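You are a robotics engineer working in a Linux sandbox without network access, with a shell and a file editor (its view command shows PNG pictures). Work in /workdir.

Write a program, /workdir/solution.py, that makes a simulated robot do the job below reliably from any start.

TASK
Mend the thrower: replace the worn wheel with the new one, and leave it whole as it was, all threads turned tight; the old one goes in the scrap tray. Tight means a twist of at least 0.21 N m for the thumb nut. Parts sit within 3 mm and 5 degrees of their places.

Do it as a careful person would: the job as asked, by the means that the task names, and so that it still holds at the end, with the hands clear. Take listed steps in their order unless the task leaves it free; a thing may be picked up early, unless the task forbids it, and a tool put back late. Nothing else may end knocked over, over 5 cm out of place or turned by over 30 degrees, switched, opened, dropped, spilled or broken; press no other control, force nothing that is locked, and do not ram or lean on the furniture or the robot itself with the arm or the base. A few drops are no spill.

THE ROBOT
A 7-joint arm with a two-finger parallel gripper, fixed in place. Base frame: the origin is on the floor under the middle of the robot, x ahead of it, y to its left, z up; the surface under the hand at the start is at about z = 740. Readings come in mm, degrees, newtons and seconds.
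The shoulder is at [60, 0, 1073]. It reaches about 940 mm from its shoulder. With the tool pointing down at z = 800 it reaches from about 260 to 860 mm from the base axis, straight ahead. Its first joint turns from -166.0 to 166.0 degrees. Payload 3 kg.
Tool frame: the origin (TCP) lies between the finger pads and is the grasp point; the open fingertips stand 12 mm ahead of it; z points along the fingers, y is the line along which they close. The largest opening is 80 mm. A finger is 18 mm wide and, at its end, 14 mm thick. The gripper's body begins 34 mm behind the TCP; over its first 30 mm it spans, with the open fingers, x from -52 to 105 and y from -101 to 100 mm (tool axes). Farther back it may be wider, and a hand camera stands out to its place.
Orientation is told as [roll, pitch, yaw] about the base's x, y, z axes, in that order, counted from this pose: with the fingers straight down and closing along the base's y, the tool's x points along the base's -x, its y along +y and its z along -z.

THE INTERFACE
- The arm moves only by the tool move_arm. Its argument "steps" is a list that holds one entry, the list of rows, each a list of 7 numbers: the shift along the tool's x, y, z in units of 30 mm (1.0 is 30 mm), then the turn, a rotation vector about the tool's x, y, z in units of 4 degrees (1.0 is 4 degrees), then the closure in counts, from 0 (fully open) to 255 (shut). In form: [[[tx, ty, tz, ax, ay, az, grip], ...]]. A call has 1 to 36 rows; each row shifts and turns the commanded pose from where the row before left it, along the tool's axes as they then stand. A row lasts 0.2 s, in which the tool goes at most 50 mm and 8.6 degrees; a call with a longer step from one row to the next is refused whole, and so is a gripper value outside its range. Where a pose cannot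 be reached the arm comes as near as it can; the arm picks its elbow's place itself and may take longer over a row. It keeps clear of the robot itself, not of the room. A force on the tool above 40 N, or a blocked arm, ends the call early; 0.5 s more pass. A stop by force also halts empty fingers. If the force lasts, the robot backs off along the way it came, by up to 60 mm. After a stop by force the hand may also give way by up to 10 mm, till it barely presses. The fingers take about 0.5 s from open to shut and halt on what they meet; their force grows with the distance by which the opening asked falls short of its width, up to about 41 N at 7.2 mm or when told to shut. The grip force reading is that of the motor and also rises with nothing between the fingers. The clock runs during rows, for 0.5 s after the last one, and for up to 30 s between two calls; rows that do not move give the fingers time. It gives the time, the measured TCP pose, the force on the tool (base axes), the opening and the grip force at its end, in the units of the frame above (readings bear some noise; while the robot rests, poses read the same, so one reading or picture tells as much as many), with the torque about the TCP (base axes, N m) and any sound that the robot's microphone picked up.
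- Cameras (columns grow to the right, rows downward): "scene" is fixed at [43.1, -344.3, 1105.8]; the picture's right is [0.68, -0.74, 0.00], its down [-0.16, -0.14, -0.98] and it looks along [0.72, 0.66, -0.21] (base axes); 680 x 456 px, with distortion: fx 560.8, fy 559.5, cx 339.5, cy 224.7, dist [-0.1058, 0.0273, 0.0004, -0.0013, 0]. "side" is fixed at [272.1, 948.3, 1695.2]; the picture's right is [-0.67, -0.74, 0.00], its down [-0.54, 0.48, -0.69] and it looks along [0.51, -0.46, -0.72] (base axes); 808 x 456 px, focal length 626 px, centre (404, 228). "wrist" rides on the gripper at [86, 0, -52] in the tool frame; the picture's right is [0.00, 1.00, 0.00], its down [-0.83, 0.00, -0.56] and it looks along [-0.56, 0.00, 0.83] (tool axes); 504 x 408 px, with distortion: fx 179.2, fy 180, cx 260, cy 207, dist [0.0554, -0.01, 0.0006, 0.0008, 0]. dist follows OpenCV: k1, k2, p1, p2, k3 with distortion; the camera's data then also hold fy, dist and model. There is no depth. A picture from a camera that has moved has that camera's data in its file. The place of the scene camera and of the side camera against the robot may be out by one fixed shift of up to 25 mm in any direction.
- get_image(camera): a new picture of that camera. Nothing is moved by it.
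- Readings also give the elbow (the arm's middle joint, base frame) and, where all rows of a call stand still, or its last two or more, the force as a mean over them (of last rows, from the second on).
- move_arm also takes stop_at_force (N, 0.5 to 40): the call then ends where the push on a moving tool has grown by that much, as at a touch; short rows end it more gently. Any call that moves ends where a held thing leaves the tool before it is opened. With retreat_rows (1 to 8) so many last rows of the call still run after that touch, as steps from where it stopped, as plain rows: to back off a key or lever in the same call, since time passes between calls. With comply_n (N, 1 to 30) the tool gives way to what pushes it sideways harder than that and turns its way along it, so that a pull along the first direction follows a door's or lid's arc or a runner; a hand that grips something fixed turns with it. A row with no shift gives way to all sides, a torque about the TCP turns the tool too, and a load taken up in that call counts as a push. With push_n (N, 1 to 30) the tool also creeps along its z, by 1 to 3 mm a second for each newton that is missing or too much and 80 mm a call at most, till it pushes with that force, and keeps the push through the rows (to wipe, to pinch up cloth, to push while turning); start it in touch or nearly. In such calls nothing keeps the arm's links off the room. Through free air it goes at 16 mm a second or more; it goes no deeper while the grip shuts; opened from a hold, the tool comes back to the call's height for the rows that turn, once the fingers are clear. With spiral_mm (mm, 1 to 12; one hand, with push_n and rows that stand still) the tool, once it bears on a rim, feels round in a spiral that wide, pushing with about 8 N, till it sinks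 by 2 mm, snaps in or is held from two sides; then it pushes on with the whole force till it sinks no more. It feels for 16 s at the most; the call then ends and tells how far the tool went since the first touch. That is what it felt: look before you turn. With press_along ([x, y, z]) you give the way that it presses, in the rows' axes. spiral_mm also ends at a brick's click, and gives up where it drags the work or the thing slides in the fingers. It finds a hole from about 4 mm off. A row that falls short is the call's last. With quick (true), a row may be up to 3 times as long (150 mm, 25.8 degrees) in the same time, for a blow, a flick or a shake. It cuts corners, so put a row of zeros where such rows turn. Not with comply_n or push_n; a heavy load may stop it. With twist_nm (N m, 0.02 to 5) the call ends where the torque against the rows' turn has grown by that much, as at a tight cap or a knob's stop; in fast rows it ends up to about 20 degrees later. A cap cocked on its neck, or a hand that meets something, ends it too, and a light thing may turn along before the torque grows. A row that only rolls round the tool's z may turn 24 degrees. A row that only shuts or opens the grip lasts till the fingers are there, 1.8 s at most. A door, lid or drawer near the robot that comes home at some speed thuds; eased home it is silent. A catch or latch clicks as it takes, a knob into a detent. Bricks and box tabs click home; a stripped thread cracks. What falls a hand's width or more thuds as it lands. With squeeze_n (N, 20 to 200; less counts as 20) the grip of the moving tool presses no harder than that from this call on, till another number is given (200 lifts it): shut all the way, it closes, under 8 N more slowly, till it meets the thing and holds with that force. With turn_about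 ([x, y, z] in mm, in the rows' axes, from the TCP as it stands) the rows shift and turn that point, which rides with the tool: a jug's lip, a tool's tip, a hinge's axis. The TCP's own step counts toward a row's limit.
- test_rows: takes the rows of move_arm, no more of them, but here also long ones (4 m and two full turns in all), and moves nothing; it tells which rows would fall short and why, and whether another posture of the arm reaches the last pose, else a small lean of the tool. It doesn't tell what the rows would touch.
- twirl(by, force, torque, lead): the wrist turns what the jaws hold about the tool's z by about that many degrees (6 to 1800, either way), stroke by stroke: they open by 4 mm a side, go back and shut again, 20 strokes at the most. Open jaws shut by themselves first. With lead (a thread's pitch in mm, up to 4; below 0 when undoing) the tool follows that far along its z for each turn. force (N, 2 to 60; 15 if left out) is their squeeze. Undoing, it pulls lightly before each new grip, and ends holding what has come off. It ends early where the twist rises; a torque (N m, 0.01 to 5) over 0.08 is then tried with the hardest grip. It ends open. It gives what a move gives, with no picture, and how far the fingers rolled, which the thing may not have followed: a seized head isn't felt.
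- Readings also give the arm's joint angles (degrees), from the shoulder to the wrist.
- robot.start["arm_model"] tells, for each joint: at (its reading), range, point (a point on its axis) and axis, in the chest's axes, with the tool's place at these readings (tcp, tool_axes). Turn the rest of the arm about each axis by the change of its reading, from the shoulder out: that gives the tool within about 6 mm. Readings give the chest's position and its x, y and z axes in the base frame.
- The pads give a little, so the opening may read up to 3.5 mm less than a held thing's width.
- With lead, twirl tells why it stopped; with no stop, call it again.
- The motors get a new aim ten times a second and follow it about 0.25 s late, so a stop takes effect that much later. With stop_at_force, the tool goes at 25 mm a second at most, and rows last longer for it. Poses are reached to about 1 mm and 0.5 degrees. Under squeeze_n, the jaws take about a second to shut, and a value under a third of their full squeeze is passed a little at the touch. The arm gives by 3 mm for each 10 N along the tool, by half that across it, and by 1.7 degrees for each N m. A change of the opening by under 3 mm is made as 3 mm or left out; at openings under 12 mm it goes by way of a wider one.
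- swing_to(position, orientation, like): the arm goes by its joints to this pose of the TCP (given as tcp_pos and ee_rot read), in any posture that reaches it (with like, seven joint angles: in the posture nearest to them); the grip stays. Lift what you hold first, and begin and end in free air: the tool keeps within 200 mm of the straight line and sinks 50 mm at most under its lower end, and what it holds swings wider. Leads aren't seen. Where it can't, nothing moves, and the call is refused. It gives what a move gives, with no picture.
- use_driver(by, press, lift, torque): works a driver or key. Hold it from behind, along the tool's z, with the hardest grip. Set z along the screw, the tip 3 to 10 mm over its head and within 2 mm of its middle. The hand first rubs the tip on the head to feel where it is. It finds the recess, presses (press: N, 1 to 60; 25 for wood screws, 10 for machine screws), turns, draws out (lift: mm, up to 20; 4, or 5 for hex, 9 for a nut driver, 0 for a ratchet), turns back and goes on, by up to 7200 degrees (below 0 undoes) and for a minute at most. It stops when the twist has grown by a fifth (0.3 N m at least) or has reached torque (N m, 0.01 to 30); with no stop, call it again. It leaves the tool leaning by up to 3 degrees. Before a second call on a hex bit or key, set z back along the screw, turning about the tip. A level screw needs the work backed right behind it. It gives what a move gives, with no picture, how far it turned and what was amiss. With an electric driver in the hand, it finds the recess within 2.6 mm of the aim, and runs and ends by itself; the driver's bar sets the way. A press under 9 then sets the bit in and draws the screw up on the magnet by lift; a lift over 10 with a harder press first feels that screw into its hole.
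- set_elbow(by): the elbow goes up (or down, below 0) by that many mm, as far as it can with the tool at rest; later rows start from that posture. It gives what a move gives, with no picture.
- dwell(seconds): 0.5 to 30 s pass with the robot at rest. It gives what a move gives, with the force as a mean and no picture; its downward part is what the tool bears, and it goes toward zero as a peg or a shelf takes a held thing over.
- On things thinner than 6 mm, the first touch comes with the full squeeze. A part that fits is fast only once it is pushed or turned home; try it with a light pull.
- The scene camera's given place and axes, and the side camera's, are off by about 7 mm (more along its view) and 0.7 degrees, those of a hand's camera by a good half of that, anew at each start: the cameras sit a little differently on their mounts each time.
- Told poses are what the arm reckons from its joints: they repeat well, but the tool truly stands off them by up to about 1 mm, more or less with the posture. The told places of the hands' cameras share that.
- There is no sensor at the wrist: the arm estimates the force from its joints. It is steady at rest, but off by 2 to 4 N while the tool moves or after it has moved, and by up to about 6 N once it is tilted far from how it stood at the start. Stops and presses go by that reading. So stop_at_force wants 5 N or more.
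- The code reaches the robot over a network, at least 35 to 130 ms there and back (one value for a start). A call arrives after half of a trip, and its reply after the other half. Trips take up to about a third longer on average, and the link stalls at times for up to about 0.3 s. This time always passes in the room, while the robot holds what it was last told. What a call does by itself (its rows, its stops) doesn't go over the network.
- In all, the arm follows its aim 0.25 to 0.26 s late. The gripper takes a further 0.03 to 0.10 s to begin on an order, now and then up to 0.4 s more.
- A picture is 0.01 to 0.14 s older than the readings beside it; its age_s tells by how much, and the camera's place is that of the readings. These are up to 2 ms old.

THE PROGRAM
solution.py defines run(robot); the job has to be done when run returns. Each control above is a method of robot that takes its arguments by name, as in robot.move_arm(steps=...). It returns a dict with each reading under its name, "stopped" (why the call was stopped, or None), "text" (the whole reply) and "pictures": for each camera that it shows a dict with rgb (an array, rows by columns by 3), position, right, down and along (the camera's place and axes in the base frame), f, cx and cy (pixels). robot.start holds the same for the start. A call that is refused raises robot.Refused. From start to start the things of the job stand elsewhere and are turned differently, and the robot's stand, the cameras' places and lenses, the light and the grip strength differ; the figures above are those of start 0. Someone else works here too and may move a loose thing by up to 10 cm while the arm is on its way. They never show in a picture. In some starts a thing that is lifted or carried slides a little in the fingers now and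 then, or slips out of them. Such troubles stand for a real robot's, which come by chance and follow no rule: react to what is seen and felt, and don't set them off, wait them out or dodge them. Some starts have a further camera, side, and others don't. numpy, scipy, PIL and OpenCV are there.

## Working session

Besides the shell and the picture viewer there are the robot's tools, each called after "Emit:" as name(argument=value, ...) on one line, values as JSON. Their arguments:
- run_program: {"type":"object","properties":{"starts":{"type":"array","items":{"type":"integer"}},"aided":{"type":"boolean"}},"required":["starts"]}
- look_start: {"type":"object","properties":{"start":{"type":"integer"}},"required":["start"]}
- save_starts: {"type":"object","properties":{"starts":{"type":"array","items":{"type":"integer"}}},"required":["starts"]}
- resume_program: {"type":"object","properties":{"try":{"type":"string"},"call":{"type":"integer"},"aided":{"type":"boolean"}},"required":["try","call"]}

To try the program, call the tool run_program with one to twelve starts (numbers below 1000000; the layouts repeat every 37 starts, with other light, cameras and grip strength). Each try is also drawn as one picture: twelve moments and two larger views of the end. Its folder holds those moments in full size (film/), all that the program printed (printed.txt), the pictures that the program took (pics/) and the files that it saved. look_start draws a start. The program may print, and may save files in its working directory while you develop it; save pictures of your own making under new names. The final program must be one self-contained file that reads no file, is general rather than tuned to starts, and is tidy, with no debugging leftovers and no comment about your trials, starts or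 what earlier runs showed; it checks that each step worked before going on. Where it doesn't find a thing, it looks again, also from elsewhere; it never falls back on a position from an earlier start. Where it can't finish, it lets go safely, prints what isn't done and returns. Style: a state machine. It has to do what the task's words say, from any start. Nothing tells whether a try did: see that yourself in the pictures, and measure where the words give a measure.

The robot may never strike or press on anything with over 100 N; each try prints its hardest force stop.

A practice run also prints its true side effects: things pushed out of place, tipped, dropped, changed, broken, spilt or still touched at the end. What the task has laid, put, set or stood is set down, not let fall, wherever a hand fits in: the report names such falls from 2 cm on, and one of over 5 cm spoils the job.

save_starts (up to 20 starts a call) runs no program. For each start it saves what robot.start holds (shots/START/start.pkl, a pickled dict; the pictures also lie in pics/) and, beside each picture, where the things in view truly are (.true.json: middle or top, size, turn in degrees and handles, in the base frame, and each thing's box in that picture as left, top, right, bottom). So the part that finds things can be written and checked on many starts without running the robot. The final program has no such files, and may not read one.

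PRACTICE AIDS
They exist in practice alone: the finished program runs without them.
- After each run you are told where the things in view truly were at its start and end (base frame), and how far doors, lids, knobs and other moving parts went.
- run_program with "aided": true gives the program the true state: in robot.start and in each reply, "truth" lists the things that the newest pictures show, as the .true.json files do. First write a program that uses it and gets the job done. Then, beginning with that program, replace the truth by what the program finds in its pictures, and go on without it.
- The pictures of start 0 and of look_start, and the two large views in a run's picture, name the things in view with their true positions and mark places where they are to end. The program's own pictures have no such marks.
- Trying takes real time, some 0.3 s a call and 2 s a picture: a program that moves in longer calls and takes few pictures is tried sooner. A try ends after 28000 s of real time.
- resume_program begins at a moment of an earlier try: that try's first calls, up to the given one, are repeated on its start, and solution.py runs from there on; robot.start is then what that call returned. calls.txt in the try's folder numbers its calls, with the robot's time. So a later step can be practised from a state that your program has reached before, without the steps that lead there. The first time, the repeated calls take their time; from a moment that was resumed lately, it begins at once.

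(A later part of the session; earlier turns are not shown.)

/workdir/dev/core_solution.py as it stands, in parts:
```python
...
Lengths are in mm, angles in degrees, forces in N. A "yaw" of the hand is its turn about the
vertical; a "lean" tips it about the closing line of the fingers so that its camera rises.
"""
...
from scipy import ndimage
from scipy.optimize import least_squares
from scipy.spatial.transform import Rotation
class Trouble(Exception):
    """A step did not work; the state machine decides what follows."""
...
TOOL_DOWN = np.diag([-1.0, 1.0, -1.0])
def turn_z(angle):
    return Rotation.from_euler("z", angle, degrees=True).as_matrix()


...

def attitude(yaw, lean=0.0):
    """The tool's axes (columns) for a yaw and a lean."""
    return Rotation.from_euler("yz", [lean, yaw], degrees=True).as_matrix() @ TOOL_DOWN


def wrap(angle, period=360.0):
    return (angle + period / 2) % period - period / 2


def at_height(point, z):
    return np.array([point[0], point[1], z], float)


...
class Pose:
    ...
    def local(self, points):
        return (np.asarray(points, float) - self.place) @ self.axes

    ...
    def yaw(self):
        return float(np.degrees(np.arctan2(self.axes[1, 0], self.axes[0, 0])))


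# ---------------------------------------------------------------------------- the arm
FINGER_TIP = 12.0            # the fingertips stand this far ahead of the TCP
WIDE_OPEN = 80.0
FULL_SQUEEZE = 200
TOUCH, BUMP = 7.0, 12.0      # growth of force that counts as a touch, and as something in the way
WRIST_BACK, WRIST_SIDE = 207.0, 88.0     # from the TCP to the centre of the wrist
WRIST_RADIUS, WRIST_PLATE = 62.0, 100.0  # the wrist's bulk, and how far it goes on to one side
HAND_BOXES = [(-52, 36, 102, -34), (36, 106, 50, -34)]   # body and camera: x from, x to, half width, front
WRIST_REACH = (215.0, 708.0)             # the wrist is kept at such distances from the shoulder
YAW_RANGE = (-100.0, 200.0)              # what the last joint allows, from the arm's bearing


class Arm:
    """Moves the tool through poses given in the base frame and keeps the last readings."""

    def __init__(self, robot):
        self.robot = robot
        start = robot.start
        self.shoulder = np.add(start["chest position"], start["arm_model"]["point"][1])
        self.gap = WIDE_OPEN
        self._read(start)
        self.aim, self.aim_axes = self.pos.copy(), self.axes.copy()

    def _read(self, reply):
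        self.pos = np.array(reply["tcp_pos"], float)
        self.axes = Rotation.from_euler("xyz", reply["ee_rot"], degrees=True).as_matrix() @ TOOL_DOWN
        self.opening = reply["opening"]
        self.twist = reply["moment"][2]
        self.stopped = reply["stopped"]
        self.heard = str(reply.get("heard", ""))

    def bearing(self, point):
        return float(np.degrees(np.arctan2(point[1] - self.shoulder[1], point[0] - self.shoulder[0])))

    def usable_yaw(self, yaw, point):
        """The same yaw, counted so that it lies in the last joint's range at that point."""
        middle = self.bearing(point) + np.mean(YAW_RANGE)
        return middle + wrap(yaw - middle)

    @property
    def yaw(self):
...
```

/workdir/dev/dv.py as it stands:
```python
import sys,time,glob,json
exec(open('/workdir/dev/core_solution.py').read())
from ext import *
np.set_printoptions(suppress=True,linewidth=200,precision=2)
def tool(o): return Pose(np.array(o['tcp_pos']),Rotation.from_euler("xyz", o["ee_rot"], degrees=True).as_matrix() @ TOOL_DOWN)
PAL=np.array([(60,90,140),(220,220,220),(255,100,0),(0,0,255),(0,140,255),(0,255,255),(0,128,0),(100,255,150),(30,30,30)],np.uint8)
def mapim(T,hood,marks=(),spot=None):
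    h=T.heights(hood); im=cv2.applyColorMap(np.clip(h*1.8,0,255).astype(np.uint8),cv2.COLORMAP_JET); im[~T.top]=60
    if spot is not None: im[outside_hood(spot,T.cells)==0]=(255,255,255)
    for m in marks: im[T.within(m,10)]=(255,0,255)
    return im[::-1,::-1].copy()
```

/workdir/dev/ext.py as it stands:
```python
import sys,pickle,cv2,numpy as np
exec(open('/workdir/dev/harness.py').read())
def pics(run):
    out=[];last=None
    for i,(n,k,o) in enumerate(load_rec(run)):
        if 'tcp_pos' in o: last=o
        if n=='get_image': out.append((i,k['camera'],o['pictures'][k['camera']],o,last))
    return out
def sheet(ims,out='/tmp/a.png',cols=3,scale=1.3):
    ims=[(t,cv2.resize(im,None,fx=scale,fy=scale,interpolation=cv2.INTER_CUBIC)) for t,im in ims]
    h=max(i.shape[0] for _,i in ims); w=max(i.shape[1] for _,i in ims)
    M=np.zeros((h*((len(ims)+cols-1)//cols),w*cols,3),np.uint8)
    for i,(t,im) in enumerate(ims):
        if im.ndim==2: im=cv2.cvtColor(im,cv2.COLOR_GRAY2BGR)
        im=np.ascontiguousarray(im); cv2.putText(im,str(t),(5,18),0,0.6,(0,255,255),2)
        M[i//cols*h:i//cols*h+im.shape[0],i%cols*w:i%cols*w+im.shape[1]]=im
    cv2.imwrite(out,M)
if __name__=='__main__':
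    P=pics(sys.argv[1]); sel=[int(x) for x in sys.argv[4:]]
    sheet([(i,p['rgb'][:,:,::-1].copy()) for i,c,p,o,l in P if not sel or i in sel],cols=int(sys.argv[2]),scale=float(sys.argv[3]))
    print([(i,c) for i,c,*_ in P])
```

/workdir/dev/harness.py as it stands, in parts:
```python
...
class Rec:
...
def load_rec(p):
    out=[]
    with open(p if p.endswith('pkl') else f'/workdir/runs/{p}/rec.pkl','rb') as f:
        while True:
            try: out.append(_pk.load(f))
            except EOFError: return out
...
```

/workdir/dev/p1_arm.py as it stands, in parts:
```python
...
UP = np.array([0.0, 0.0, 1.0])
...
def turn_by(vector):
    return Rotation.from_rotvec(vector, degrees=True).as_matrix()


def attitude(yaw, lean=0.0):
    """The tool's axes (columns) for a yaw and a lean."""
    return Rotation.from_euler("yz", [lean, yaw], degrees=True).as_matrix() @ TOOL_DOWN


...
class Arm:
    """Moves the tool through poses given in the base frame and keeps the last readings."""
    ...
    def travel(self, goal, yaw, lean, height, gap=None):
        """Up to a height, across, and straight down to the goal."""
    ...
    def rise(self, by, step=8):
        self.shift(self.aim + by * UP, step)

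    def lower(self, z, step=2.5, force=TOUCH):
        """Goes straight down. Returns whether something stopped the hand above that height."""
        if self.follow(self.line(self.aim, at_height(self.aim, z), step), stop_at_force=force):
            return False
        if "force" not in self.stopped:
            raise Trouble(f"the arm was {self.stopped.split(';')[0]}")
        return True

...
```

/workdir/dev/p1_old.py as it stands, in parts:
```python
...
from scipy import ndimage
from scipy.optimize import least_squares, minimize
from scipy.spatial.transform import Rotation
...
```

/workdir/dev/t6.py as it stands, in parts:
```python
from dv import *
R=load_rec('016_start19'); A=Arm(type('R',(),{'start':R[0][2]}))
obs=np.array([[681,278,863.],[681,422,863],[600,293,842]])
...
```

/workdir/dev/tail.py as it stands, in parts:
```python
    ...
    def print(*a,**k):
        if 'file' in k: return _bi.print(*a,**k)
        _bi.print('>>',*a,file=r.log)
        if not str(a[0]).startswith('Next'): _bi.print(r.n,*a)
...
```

Emit:
run_program(starts=[2], aided=true)

```text
start 2: the program crashed; ended at 36 s after 10 calls; force stops 1, the hardest at 40 N; side effects: none; picture: runs/018_start2/film.png
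truly, at the start (base frame, mm): new wheel middle [624.0, 135.0, 754.0], turned 54.0 degrees; blue hood middle [625.0, 400.0, 831.0], turned -90.0 degrees; thumb nut middle [681.0, 472.0, 867.0], turned -90.0 degrees; thumb nut middle [681.0, 328.0, 867.0], turned -90.0 degrees; thrower scrap top [715.0, -20.0, 744.0], turned -90.0 degrees
truly, at the end (base frame, mm): new wheel middle [624.0, 135.0, 754.0], turned 54.0 degrees; blue hood middle [625.0, 400.0, 831.0], turned -90.0 degrees; thumb nut middle [681.0, 472.0, 867.0], turned -90.0 degrees; thumb nut middle [681.0, 328.0, 867.0], turned -90.0 degrees; thrower scrap top [715.0, -20.0, 744.0], turned -90.0 degrees; scrap tray middle [715.0, -20.0, 755.0], turned -90.0 degrees
  STOP 2 lower stopped in row 25: the force on the tool passed its limit at 40 N (the readings are from after the stop); the commanded pose is no
table 740.6
-15 -15.0 13.4 finger 13.9 stopped in row 27: the force on the tool changed by as much as was ask [-33.5, 31.7, 33.2, 149.7, 50.9, -19.4, -58.2]
-20 -20.0 13.8 finger 14.4 stopped in row 27: the force on the tool changed by as much as was ask [-45.6, 38.3, 42.7, 152.1, 43.0, -30.3, -56.6]
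-25 -25.0 14.2 finger 14.7 stopped in row 27: the force on the tool changed by as much as was ask [-19.4, 31.9, 8.3, 157.1, -2.0, -32.8, -11.3]
Traceback (most recent call last):
  File "solution.py", line 287, in run
    print(lean,round(arm.lean,1),round(arm.pos[2]-z0,1),'finger',round(12*np.cos(np.radians(lean))+9*abs(np.sin(np.radians(lean))),1),arm.stopped[:70], r.last['joint angles'])
                                                                                                                                      ~~~~~~~~~~~^^^^^
TypeError: 'NoneType' object is not subscriptable
```

```bash
cd /workdir/dev; cat > x1.py <<'EOF'
def run(robot):
    r=Rec(robot); arm=Arm(r)
    print({k:v for k,v in robot.test_rows(steps=[[[10,0,0,0,0,0,0],[0,0,0,0,-20,0,0]]]).items()})
    print({k:v for k,v in robot.test_rows(steps=[[[-20,0,0,0,0,0,0],[0,0,0,0,0,0,0]]]).items()})
    print({k:v for k,v in robot.test_rows(steps=[[[-1,0,0,0,0,0,0],[0,0,1,0,0,0,0]]]).items()})
    p=np.array([540,-60,740.]); z0=740.6
    for lean in (-25,-30,-35,-45,30,40,45,50,55,60,70):
        yaw=0 if lean>0 else 170
        if lean==30: arm.travel(p+150*UP,0,0,900,gap=30)
        arm.travel(p+75*UP,yaw,lean,815 if lean!=-25 else 950,gap=30)
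        arm.lower(735,step=2.5,force=6)
        print(lean,round(arm.lean,1),round(arm.pos[2]-z0,1),'finger',round(12*np.cos(np.radians(lean))+9*abs(np.sin(np.radians(lean))),1),str(arm.stopped)[:70], r.last['joint angles'])
    arm.travel(p+95*UP,0,0,835)
    p=np.array([600,-100,740.])
    for roll in (15,25,35,-25):
        ax=attitude(90)@turn_by((roll,0,0))
        arm.run([(p+90*UP,ax,30)]*2)
        arm.lower(735,step=2.5,force=6)
        print('roll',roll,round(arm.pos[2]-z0,1),'box',round(102*abs(np.sin(np.radians(roll)))-34*np.cos(np.radians(roll)),1),str(arm.stopped)[:70], r.last['joint angles'])
        arm.rise(40)
EOF
cat p1_arm.py harness.py x1.py > ../solution.py
```

```text
(no output)
```

Emit:
run_program(starts=[2], aided=true)

```text
start 2: the program ran to its end; ended at 127 s after 39 calls; force stops 0; side effects: none; picture: runs/019_start2/film.png
truly, at the start (base frame, mm): new wheel middle [624.0, 135.0, 754.0], turned 54.0 degrees; blue hood middle [625.0, 400.0, 831.0], turned -90.0 degrees; thumb nut middle [681.0, 472.0, 867.0], turned -90.0 degrees; thumb nut middle [681.0, 328.0, 867.0], turned -90.0 degrees; thrower scrap top [715.0, -20.0, 744.0], turned -90.0 degrees
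truly, at the end (base frame, mm): new wheel middle [624.0, 135.0, 754.0], turned 54.0 degrees; blue hood middle [625.0, 400.0, 831.0], turned -90.0 degrees; thumb nut middle [681.0, 472.0, 867.0], turned -90.0 degrees; thumb nut middle [681.0, 328.0, 867.0], turned -90.0 degrees; thrower scrap top [720.0, -21.0, 744.0], turned -89.0 degrees; scrap tray middle [720.0, -21.0, 755.0], turned -89.0 degrees; tennis ball middle [935.0, -85.0, 776.0], turned -90.0 degrees; tennis ball middle [940.0, 0.0, 776.0], turned -90.0 degrees; green ball tray middle [975.0, -40.0, 765.0], turned -90.0 degrees; tennis ball middle [1010.0, -115.0, 776.0], turned -90.0 degrees; tennis ball middle [1025.0, -35.0, 776.0], turned -90.0 degrees; tennis ball middle [1015.0, 40.0, 776.0], turned -90.0 degrees
ntre': [681.0, 472.0, 867.0], 'size': [30.0, 30.0, 24.0], 'yaw': -90.0, 'tilt': 0, 'foot_top_z': [855.0, 879.0]}, {'name': 'thumb nut', 'centre': [681.0, 328.0, 867.0], 'size': [30.0, 30.0, 24.0], 'yaw': -90.0, 'tilt': 0, 'foot_top_z': [855.0, 879.0]}, {'name': 'thrower scrap', 'top': [715.0, -20.0, 744.0], 'size': [134.0, 114.0], 'yaw': -90.0}], 'pictures': {}}
-25 -25.0 19.4 finger 14.7 stopped in row 25: the force on the tool changed by as much as was ask [34.1, 44.3, -41.4, 117.7, 35.4, 59.7, -201.7]
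-30 -29.9 26.9 finger 14.9 stopped in row 23: the force on the tool changed by as much as was ask [33.0, 45.1, -41.4, 114.6, 33.0, 65.3, -200.2]
-35 -35.0 35.9 finger 15.0 stopped in row 19: the force on the tool changed by as much as was ask [31.3, 46.3, -41.1, 110.5, 30.5, 72.2, -199.1]
-45 -45.0 57.0 finger 14.8 stopped in row 9: the force on the tool changed by as much as was aske [27.2, 49.6, -39.7, 101.0, 26.2, 87.3, -197.1]
30 30.0 14.6 finger 14.9 stopped in row 25: the force on the tool changed by as much as was ask [47.3, 59.8, -55.8, 112.0, 45.7, 73.1, -36.3]
40 40.0 14.4 finger 15.0 stopped in row 26: the force on the tool changed by as much as was ask [42.3, 63.1, -53.6, 103.2, 39.5, 83.8, -33.0]
45 45.1 14.3 finger 14.8 stopped in row 27: the force on the tool changed by as much as was ask [39.5, 65.0, -52.2, 98.2, 36.8, 89.5, -31.5]
50 50.0 14.0 finger 14.6 stopped in row 27: the force on the tool changed by as much as was ask [36.9, 67.0, -50.9, 93.4, 34.5, 94.8, -30.5]
55 55.0 16.1 finger 14.3 stopped in row 26: the force on the tool changed by as much as was ask [34.2, 69.3, -49.8, 88.1, 32.3, 100.6, -29.6]
60 60.0 22.1 finger 13.8 stopped in row 24: the force on the tool changed by as much as was ask [31.2, 70.9, -47.9, 82.6, 29.4, 106.8, -28.3]
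70 70.1 33.0 finger 12.6 stopped in row 19: the force on the tool changed by as much as was ask [25.6, 75.3, -45.0, 71.1, 24.8, 119.2, -27.2]
roll 15 18.9 box -6.4 stopped in row 30: the force on the tool changed by as much as was ask [20.3, 37.9, -23.2, 125.2, 74.6, 13.4, -158.8]
roll 25 22.7 box 12.3 stopped in row 29: the force on the tool changed by as much as was ask [15.6, 37.0, -18.2, 122.3, 107.5, 10.0, -192.5]
roll 35 26.1 box 30.7 stopped in row 28: the force on the tool changed by as much as was ask [49.7, 52.7, -52.5, 128.1, 131.8, 35.0, -194.7]
roll -25 36.0 box 12.3 stopped in row 24: the force on the tool changed by as much as was ask [39.7, 61.1, -56.3, 102.3, 45.6, 73.4, -127.2]
```

```bash
cd /workdir; grep -o "^{.\{0,900\}" runs/019_start2/printed.txt | sed "s/'truth'.*//"; cat > dev/slides.py <<'EOF'
from dv import *
import glob,os
G={'thumb nut':5,'shaft cap':6.5,'brass spacer':8.75,'new wheel':8,'worn wheel':8}
W={'thumb nut':28.5,'shaft cap':18.1,'brass spacer':23,'new wheel':55.6,'worn wheel':55.6,'blue hood':15}
for d in sorted(glob.glob('/workdir/runs/01[5-7]*')):
    run=os.path.basename(d)
    for i,c,p,o,l in pics(run):
        if l['grasp_force']<20: continue
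        T=tool(l)
        for t in o['truth']:
            if t['name'] in W and abs(l['opening']-W[t['name']])<3 and 'centre' in t:
                v=np.array(t['centre'])-T.place
                if np.linalg.norm(v)>60: continue
                if t['name']=='blue hood':
                    off=v@turn_z(t['yaw']+90)-(14,0,-38)
                else: off=(v+G[t['name']]*UP)@turn_z(l['ee_rot'][2])
                if np.linalg.norm(off)>2.2 or t['tilt']>1: print(run,i,t['name'],off,t['tilt'],l['opening'])
EOF
cd dev; python slides.py
```

```text
{'stopped': None, 'text': "would fall short: row 2 (row 2: the arm would meet the robot's body; short by 0.0 mm and 16.0 degrees; no clear posture reaches the last pose from here; it does with the tool turned by [0.0, -15.0, 0.0] degrees about the base axes)", 'would fall short': "row 2 (row 2: the arm would meet the robot's body; short by 0.0 mm and 16.0 degrees; no clear posture reaches the last pose from here; it does with the tool turned by [0.0, -15.0, 0.0] degrees about the base axes)", 
{'stopped': None, 'text': 'would fall short: row 1, 2 (row 1: the arm is stretched; short by 251.0 mm and 0.0 degrees; no clear posture reaches the last pose from here)', 'would fall short': 'row 1, 2 (row 1: the arm is stretched; short by 251.0 mm and 0.0 degrees; no clear posture reaches the last pose from here)', 
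{'stopped': None, 'text': 'every row is in reach', 'every row is in reach': '', 
016_start20 238 thumb nut [-1.16 -0.11 -2.  ] 0 28.3
017_start1 34 thumb nut [-2.04 -0.72 -1.3 ] 0 28.3
017_start1 87 blue hood [ 1.2  -1.91 -0.9 ] 0 15.0
017_start25 78 thumb nut [ 2.08 -0.81  1.3 ] 0 28.4
017_start27 30 thumb nut [ 1.48  0.7  -1.7 ] 0 28.2
017_start29 53 thumb nut [-0.31 -0.04 -0.8 ] 2 28.4
017_start36 181 brass spacer [-0.4  -0.6  -3.15] 0 22.3
017_start36 189 brass spacer [-1.05  0.96 -2.75] 0 22.3
017_start36 290 brass spacer [ 0.2  -0.1  -1.25] 2 22.5
017_start36 392 thumb nut [ 3.14  0.86 -1.2 ] 180 28.3
017_start36 400 thumb nut [ 2.    0.51 -1.  ] 179 28.3
017_start36 414 thumb nut [ 2.33  0.69 -0.8 ] 180 28.3
017_start36 422 thumb nut [ 1.78  0.31 -0.6 ] 179 28.3
017_start36 436 thumb nut [ 2.69  0.19 -0.9 ] 180 28.3
017_start4 87 blue hood [  1.2  -0.5 -14.6] 1 14.8
017_start4 89 blue hood [  0.9  -0.1 -14.4] 0 14.8
017_start4 91 blue hood [  1.1   0.2 -15.1] 0 14.8
017_start6 85 thumb nut [-0.9  -0.06 -1.7 ] 2 28.3
```

```bash
cd /workdir/dev; mkdir -p v1; cp p1_arm.py p2_parts.py p3_vision.py p4_table.py p5_job.py core_solution.py v1/
python - <<'EOF'
s=open('p1_arm.py').read()
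head=s[:s.index("# ---------------------------------------------------------------------------- the arm")]
head=head.replace('''vertical; a "lean" tips it about the closing line of the fingers so that its camera rises.''','''vertical; a "lean" tips it about the closing line of the fingers so that its camera rises;
a "bank" tips that line itself.''')
head=head.replace("from scipy.optimize import least_squares","from scipy.optimize import least_squares, minimize")
head=head.replace('''def attitude(yaw, lean=0.0):
    """The tool's axes (columns) for a yaw and a lean."""
    return Rotation.from_euler("yz", [lean, yaw], degrees=True).as_matrix() @ TOOL_DOWN
''','''def attitude(yaw, lean=0.0, bank=0.0):
    """The tool's axes, as columns."""
    return Rotation.from_euler("xyz", [bank, lean, yaw], degrees=True).as_matrix() @ TOOL_DOWN


def unit(vector):
    return vector / np.linalg.norm(vector)


def heading(vector):
    return float(np.degrees(np.arctan2(vector[1], vector[0])))
''')
head=head.replace('''        return float(np.degrees(np.arctan2(self.axes[1, 0], self.axes[0, 0])))
''','''        return heading(self.axes[:, 0])

    @property
    def tilt(self):
        return float(np.degrees(np.arccos(np.clip(self.axes[2, 2], -1, 1))))
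''')
body='''# ---------------------------------------------------------------------------- the arm
TABLE_ABOUT = 740.0
FINGER_TIP = 12.0            # the fingertips stand this far ahead of the TCP
CAMERA_OUT = 86.0            # and the camera this far to its side
WIDE_OPEN = 80.0
FULL_SQUEEZE = 200
TOUCH, BUMP = 7.0, 12.0      # growth of force that counts as a touch, and as something in the way
HAND_BOXES = [(-52, 36, 102, -34), (36, 106, 50, -34)]   # body and camera: x from, x to, half width, front
LEAN_RANGE = (-25, 50)       # with more lean, one of them meets the table before the fingers do
UPPER_ARM, FOREARM, FOREARM_KINK = 326.6, 392.8, 12.1
WRIST_BACK, WRIST_SIDE = 207.0, 88.0     # from the TCP to the centre of the wrist
WRIST_RADIUS, WRIST_PLATE = 62.0, 100.0  # the wrist's bulk, and how far it goes on to one side
WRIST_REACH = (215.0, 708.0)             # the wrist is kept at such distances from the shoulder
ROLL_RANGE = (-100.0, 200.0)             # what the last joint allows


def finger_depth(lean):
    """How far below the TCP the fingers end."""
    return FINGER_TIP * np.cos(np.radians(lean)) + 9 * abs(np.sin(np.radians(lean)))


class Arm:
    """Moves the tool through poses given in the base frame and keeps the last readings."""

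    def __init__(self, robot):
        self.robot = robot
        start = robot.start
        self.shoulder = np.add(start["chest position"], start["arm_model"]["point"][1])
        self.gap = WIDE_OPEN
        self.sounds = ""
        self._read(start)
        self.aim, self.aim_axes = self.pos.copy(), self.axes.copy()

    def _read(self, reply):
        self.pos = np.array(reply["tcp_pos"], float)
        self.axes = attitude(*reply["ee_rot"][::-1])
        self.opening = reply["opening"]
        self.twist = reply["moment"][2]
        self.stopped = (reply["stopped"] or "").split(";")[0]
        self.sounds += str(reply.get("heard", ""))

    # ------------------------------------------------------------------------ its shape
    def bearing(self, point):
        return heading(point - self.shoulder)

    def angles(self, point, axes):
        """Yaw, lean and bank, the yaw counted so that it lies in the last joint's range."""
        bank, lean, yaw = Rotation.from_matrix(axes @ TOOL_DOWN).as_euler("xyz", degrees=True)
        middle = self.bearing(point) + np.mean(ROLL_RANGE)
        return np.array([middle + wrap(yaw - middle), lean, bank])

    @property
    def yaw(self):
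        return self.angles(self.aim, self.aim_axes)[0]

    def wrist(self, point, axes):
        """With the elbow up: the centre of the wrist, the axis about which it bends, and its bend."""
        along = axes[:, 2]
        flange = point - WRIST_BACK * along
        left = side = unit(np.cross(UP, flange - self.shoulder))
        for _ in range(3):
            centre = flange - WRIST_SIDE * unit(np.cross(along, side))
            length = np.linalg.norm(centre - self.shoulder)
            dip = np.arccos(min((length ** 2 + FOREARM ** 2 - UPPER_ARM ** 2) / (2 * length * FOREARM), 1))
            forearm = turn_by(left * (np.degrees(dip) + FOREARM_KINK)) @ (centre - self.shoulder) / length
            side = np.cross(forearm, along) + 0.1 * left
            side = unit(side - along * (side @ along)) * np.sign(side @ left)
        return centre, side, np.degrees(np.arctan2(np.cross(forearm, along) @ side, forearm @ along))

    def stretch(self, point, axes):
        return np.linalg.norm(self.wrist(point, axes)[0] - self.shoulder)

    def reaches(self, point, axes):
        centre, side, bend = self.wrist(point, axes)
        roll = np.degrees(np.arctan2(side @ axes[:, 0], side @ axes[:, 1]))
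        return bool(WRIST_REACH[0] <= np.linalg.norm(centre - self.shoulder) <= WRIST_REACH[1]
                    and abs(wrap(roll - np.mean(ROLL_RANGE))) <= np.ptp(ROLL_RANGE) / 2
                    and (bend > 8 or axes[2, 2] < -0.99)
                    and centre[2] + min(WRIST_PLATE * side[2], 0) > TABLE_ABOUT + WRIST_RADIUS + 10)

    def within_reach(self, point, axes):
        """The point, drawn towards the robot as far as the arm's length demands."""
        inward = -turn_z(self.bearing(point))[:, 0]
        for _ in range(100):
            if self.stretch(point, axes) <= WRIST_REACH[1] + 4:
                break
            point = point + 4 * inward
        return point

    def clearance(self, obstacles, point, axes, gap, inner=0.0):
        """How far hand and wrist stay from obstacles at a pose; below zero where they meet them.
        The fingers need the room from a gap down to an inner one."""
        x, y, z = Pose(point, axes).local(obstacles).T
        y = np.abs(y)
        beyond = [np.max([low - x, x - high, y - half, z - front], 0) for low, high, half, front in HAND_BOXES]
        outer = gap / 2 + 15 + 0.45 * np.maximum(-z, 0)
        beyond.append(np.max([np.abs(x) - 10, inner / 2 - y, y - outer, z - FINGER_TIP], 0))
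        centre, side, _ = self.wrist(point, axes)
        on_axis = centre + np.clip((obstacles - centre) @ side, 0, WRIST_PLATE)[:, None] * side
        return float(np.min(beyond + [np.linalg.norm(obstacles - on_axis, axis=1) - WRIST_RADIUS], initial=100.0))

    # ------------------------------------------------------------------------ its moves
    def follow(self, poses, **options):
        """Runs rows through each (position, axes, gap). Returns whether the last one was reached."""
        rows, ends = [], []
        pos, axes = self.aim, self.aim_axes
        for goal, goal_axes, gap in poses:
            turn = Rotation.from_matrix(axes.T @ goal_axes).as_rotvec(degrees=True)
            shift = goal - pos
            only_rolls = np.linalg.norm(shift) + np.linalg.norm(turn[:2]) < 1e-6
            count = int(max(np.linalg.norm(turn) / (23.9 if only_rolls else 8.5), np.linalg.norm(shift) / 49)) + 1
            for _ in range(count):
                row = np.r_[axes.T @ shift / count / 30, turn / count / 4, 255 * (1 - gap / WIDE_OPEN)]
                rows.append([round(float(value), 7) for value in row])
                pos, axes = pos + shift / count, axes @ turn_by(turn / count)
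                ends.append((pos, axes, gap))
        for first in range(0, len(rows), 36):
            origin = self.aim
            self._read(self.robot.move_arm(steps=[rows[first:first + 36]], **options))
            self.aim, self.aim_axes, self.gap = ends[first:first + 36][-1]
            if self.keeps_line:
                line = (self.aim - origin) / max(np.linalg.norm(self.aim - origin), 1e-6)
                self.aim = origin + line * ((self.pos - origin) @ line)
            elif self.stopped or "push_n" in options:
                self.aim, self.aim_axes = self.pos.copy(), self.axes.copy()
            if self.stopped:
                return False
        return True

    def run(self, poses, **options):
        """Like follow, for a way on which nothing should stop the hand."""
        if not self.follow(poses, **options):
            raise Trouble(f"the arm was {self.stopped}")

    def glide(self, poses):
        """Like run, through free air. The known aim is drawn towards the readings, so it cannot drift."""
        self.run(poses + poses[-1:])
        lag = Rotation.from_matrix(self.aim_axes.T @ self.axes).as_rotvec(degrees=True)
        if np.linalg.norm(self.pos - self.aim) > 15 or np.linalg.norm(lag) > 5:
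            raise Trouble("the arm fell short of its goal")
        self.aim = self.aim + 0.3 * (self.pos - self.aim)
        self.aim_axes = self.aim_axes @ turn_by(0.3 * lag)

    def line(self, start, goal, step, axes=None, gap=None):
        """Poses along a straight line, in an attitude that stays."""
        axes, gap = self.aim_axes if axes is None else axes, self.gap if gap is None else gap
        count = int(np.linalg.norm(goal - start) / step) + 1
        return [(start + (goal - start) * k / count, axes, gap) for k in range(1, count + 1)]

    def sweep(self, point, first, last, lean, gap):
        """Poses that turn the hand about the vertical through a point, from one yaw to another."""
        count = int(abs(last - first) / (8.4 if lean else 23.8)) + 1
        return [(point, attitude(yaw, lean), gap) for yaw in np.linspace(first, last, count + 1)[1:]]

    def travel(self, goal, axes, height, gap=None):
        """Up to a height, across, and straight down to the goal."""
        gap = self.gap if gap is None else gap
        first, last = self.angles(self.aim, self.aim_axes), self.angles(goal, axes)
        start, end = at_height(self.aim, max(self.aim[2], height)), at_height(goal, max(goal[2], height))
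        poses = self.line(self.aim, start, 30) if start[2] > self.aim[2] + 1 else []
        count = int(max(np.linalg.norm(end - start) / 35, np.linalg.norm(last - first) / 8.3)) + 1
        for share in np.linspace(0, 1, count + 1)[1:]:
            turned = attitude(*(first + (last - first) * share))
            poses.append((self.within_reach(start + (end - start) * share, turned), turned, gap))
        if end[2] > goal[2] + 1:
            poses += poses[-1:] + self.line(poses[-1][0], goal, 25, axes, gap)
        self.glide(poses)

    def shift(self, goal, step=20):
        self.glide(self.line(self.aim, goal, step))

    def rise(self, by, step=8):
        self.run(self.line(self.aim, self.aim + by * UP, step))

    def creep(self, goal, step=2.5, force=TOUCH):
        """Goes slowly along a straight line. Returns whether a touch stopped the hand."""
        if self.follow(self.line(self.aim, goal, step), stop_at_force=force):
            return False
        if "force" not in self.stopped:
            raise Trouble(f"the arm was {self.stopped}")
        return True

    def lower(self, z, step=2.5, force=TOUCH):
        return self.creep(at_height(self.aim, z), step, force)

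    def set_gap(self, gap):
        self.run([(self.aim, self.aim_axes, gap)], squeeze_n=FULL_SQUEEZE)

    def feel_for_hole(self):
        """Pushes straight down and circles. Returns whether what is held has found its pin."""
        axes = self.aim_axes
        self.follow([(self.aim, axes, self.gap)] * 3, push_n=8, spiral_mm=4,
                    press_along=[float(value) for value in -axes[2]])
        return "sank" in self.stopped
'''
body=body.replace('''        self.stopped = (reply["stopped"] or "").split(";")[0]
''','''        self.stopped, _, sequel = (reply["stopped"] or "").partition(";")
        self.keeps_line = "row's line" in sequel
''')
open('p1_arm.py','w').write(head+body)
EOF
cat > t7.py <<'EOF'
import sys,glob,os
exec(open('p1_arm.py').read()); exec(open('harness.py').read())
np.set_printoptions(suppress=True,linewidth=200,precision=2)
def fk(start,q):
    M=start['arm_model']; P=np.array(M['point'],float)+start['chest position']; A=np.array(M['axis'],float); tcp=np.array(M['tcp'],float)+start['chest position']
    P=np.vstack([P,tcp])
    for j in range(7):
        Rr=turn_by(A[j]*(q[j]-M['at'][j])); P[j+1:]=(P[j+1:]-P[j])@Rr.T+P[j]; A[j+1:]=A[j+1:]@Rr.T
    return P,A
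stops=set()
for run in ('019_start2','018_start2','016_start19','017_start19','017_start36'):
    R=load_rec(run); st=R[0][2]; A=Arm(type('R',(),{'start':st})); seen=set()
    for n,k,o in R:
        if o.get('stopped'): stops.add(o['stopped'].split(':',1)[1][:260])
        if 'tcp_pos' not in o: continue
        key=tuple(np.round(np.array(o['ee_rot'])/15))+tuple(np.round(np.array(o['tcp_pos'][:2])/100))
        if key in seen or (abs(o['ee_rot'][1])<5 and np.random.rand()>.1): continue
        seen.add(key)
        p=np.array(o['tcp_pos']); ax=attitude(*o['ee_rot'][::-1]); c,s,b=A.wrist(p,ax); P,Ax=fk(st,o['joint angles'])
        print(run,p,o['ee_rot'],'dW',(c-P[5]).round(),'side',round(np.degrees(np.arccos(s@Ax[5]))),'bend',round(b),o['joint angles'][5],'roll',round(np.degrees(np.arctan2(s@ax[:,0],s@ax[:,1]))),-o['joint angles'][6],'j3',o['joint angles'][2],A.reaches(p,ax))
import re
for s in sorted({re.sub(r'\d+','#',s) for s in stops}): print(s)
EOF
python t7.py
```

```text
019_start2 [539.7 -59.9 815. ] [-0.3, -25.0, 170.1] dW [-10. -31.   2.] side 21 bend 58 64.1 roll -179 199.3 j3 -46.4 True
019_start2 [539.3 -59.5 813.9] [0.3, -45.1, 169.9] dW [ -8. -28.   3.] side 18 bend 84 89.7 roll -178 196.9 j3 -41.0 True
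019_start2 [540.4 -59.6 814.3] [0.1, 30.1, 0.2] dW [-14. -45.   8.] side 32 bend 64 77.5 roll -4 35.6 j3 -61.7 True
019_start2 [538.4 -60.2 814.8] [0.0, 40.0, 0.1] dW [-11. -43.   9.] side 29 bend 77 87.9 roll -4 33.2 j3 -58.7 True
019_start2 [539.7 -60.1 814.8] [-0.2, 54.9, -0.1] dW [ -7. -40.  10.] side 27 bend 97 104.0 roll -3 30.4 j3 -53.3 True
019_start2 [539.9 -59.9 815. ] [0.3, 70.2, 0.4] dW [ -3. -36.   9.] side 25 bend 117 120.9 roll -4 28.5 j3 -46.7 True
019_start2 [600.4 -99.9 830.4] [-15.3, 0.2, 90.1] dW [-35. -55.  -9.] side 32 bend 7 17.2 roll -114 145.9 j3 -33.7 False
019_start2 [ 601.6 -100.   802.6] [-24.8, 0.0, 90.2] dW [ -38. -168.  -18.] side 4 bend 15 8.3 roll -179 183.0 j3 -18.0 True
018_start2 [479.1 -60.4 809.3] [0.0, 0.1, -0.1] dW [ -5. -19.   0.] side 13 bend 16 17.0 roll -8 21.0 j3 -21.6 True
018_start2 [479.9 -60.5 814.3] [0.0, -15.0, 0.2] dW [42. 19. 11.] side 97 bend 10 -5.6 roll 46 51.5 j3 17.7 True
018_start2 [479.5 -59.9 814.7] [0.3, -25.1, -0.1] dW [-28. -94. -14.] side 77 bend -26 -28.7 roll 25 52.5 j3 55.1 False/workdir/dev/t7.py:20: RuntimeWarning: invalid value encountered in arccos
  print(run,p,o['ee_rot'],'dW',(c-P[5]).round(),'side',round(np.degrees(np.arccos(s@Ax[5]))),'bend',round(b),o['joint angles'][5],'roll',round(np.degrees(np.arctan2(s@ax[:,0],s@ax[:,1]))),-o['joint angles'][6],'j3',o['joint angles'][2],A.reaches(p,ax))
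Traceback (most recent call last):
  File "/workdir/dev/t7.py", line 20, in <module>
    print(run,p,o['ee_rot'],'dW',(c-P[5]).round(),'side',round(np.degrees(np.arccos(s@Ax[5]))),'bend',round(b),o['joint angles'][5],'roll',round(np.degrees(np.arctan2(s@ax[:,0],s@ax[:,1]))),-o['joint angles'][6],'j3',o['joint angles'][2],A.reaches(p,ax))
                                                         ~~~~~^^^^^^^^^^^^^^^^^^^^^^^^^^^^^^^^
ValueError: cannot convert float NaN to integer
```

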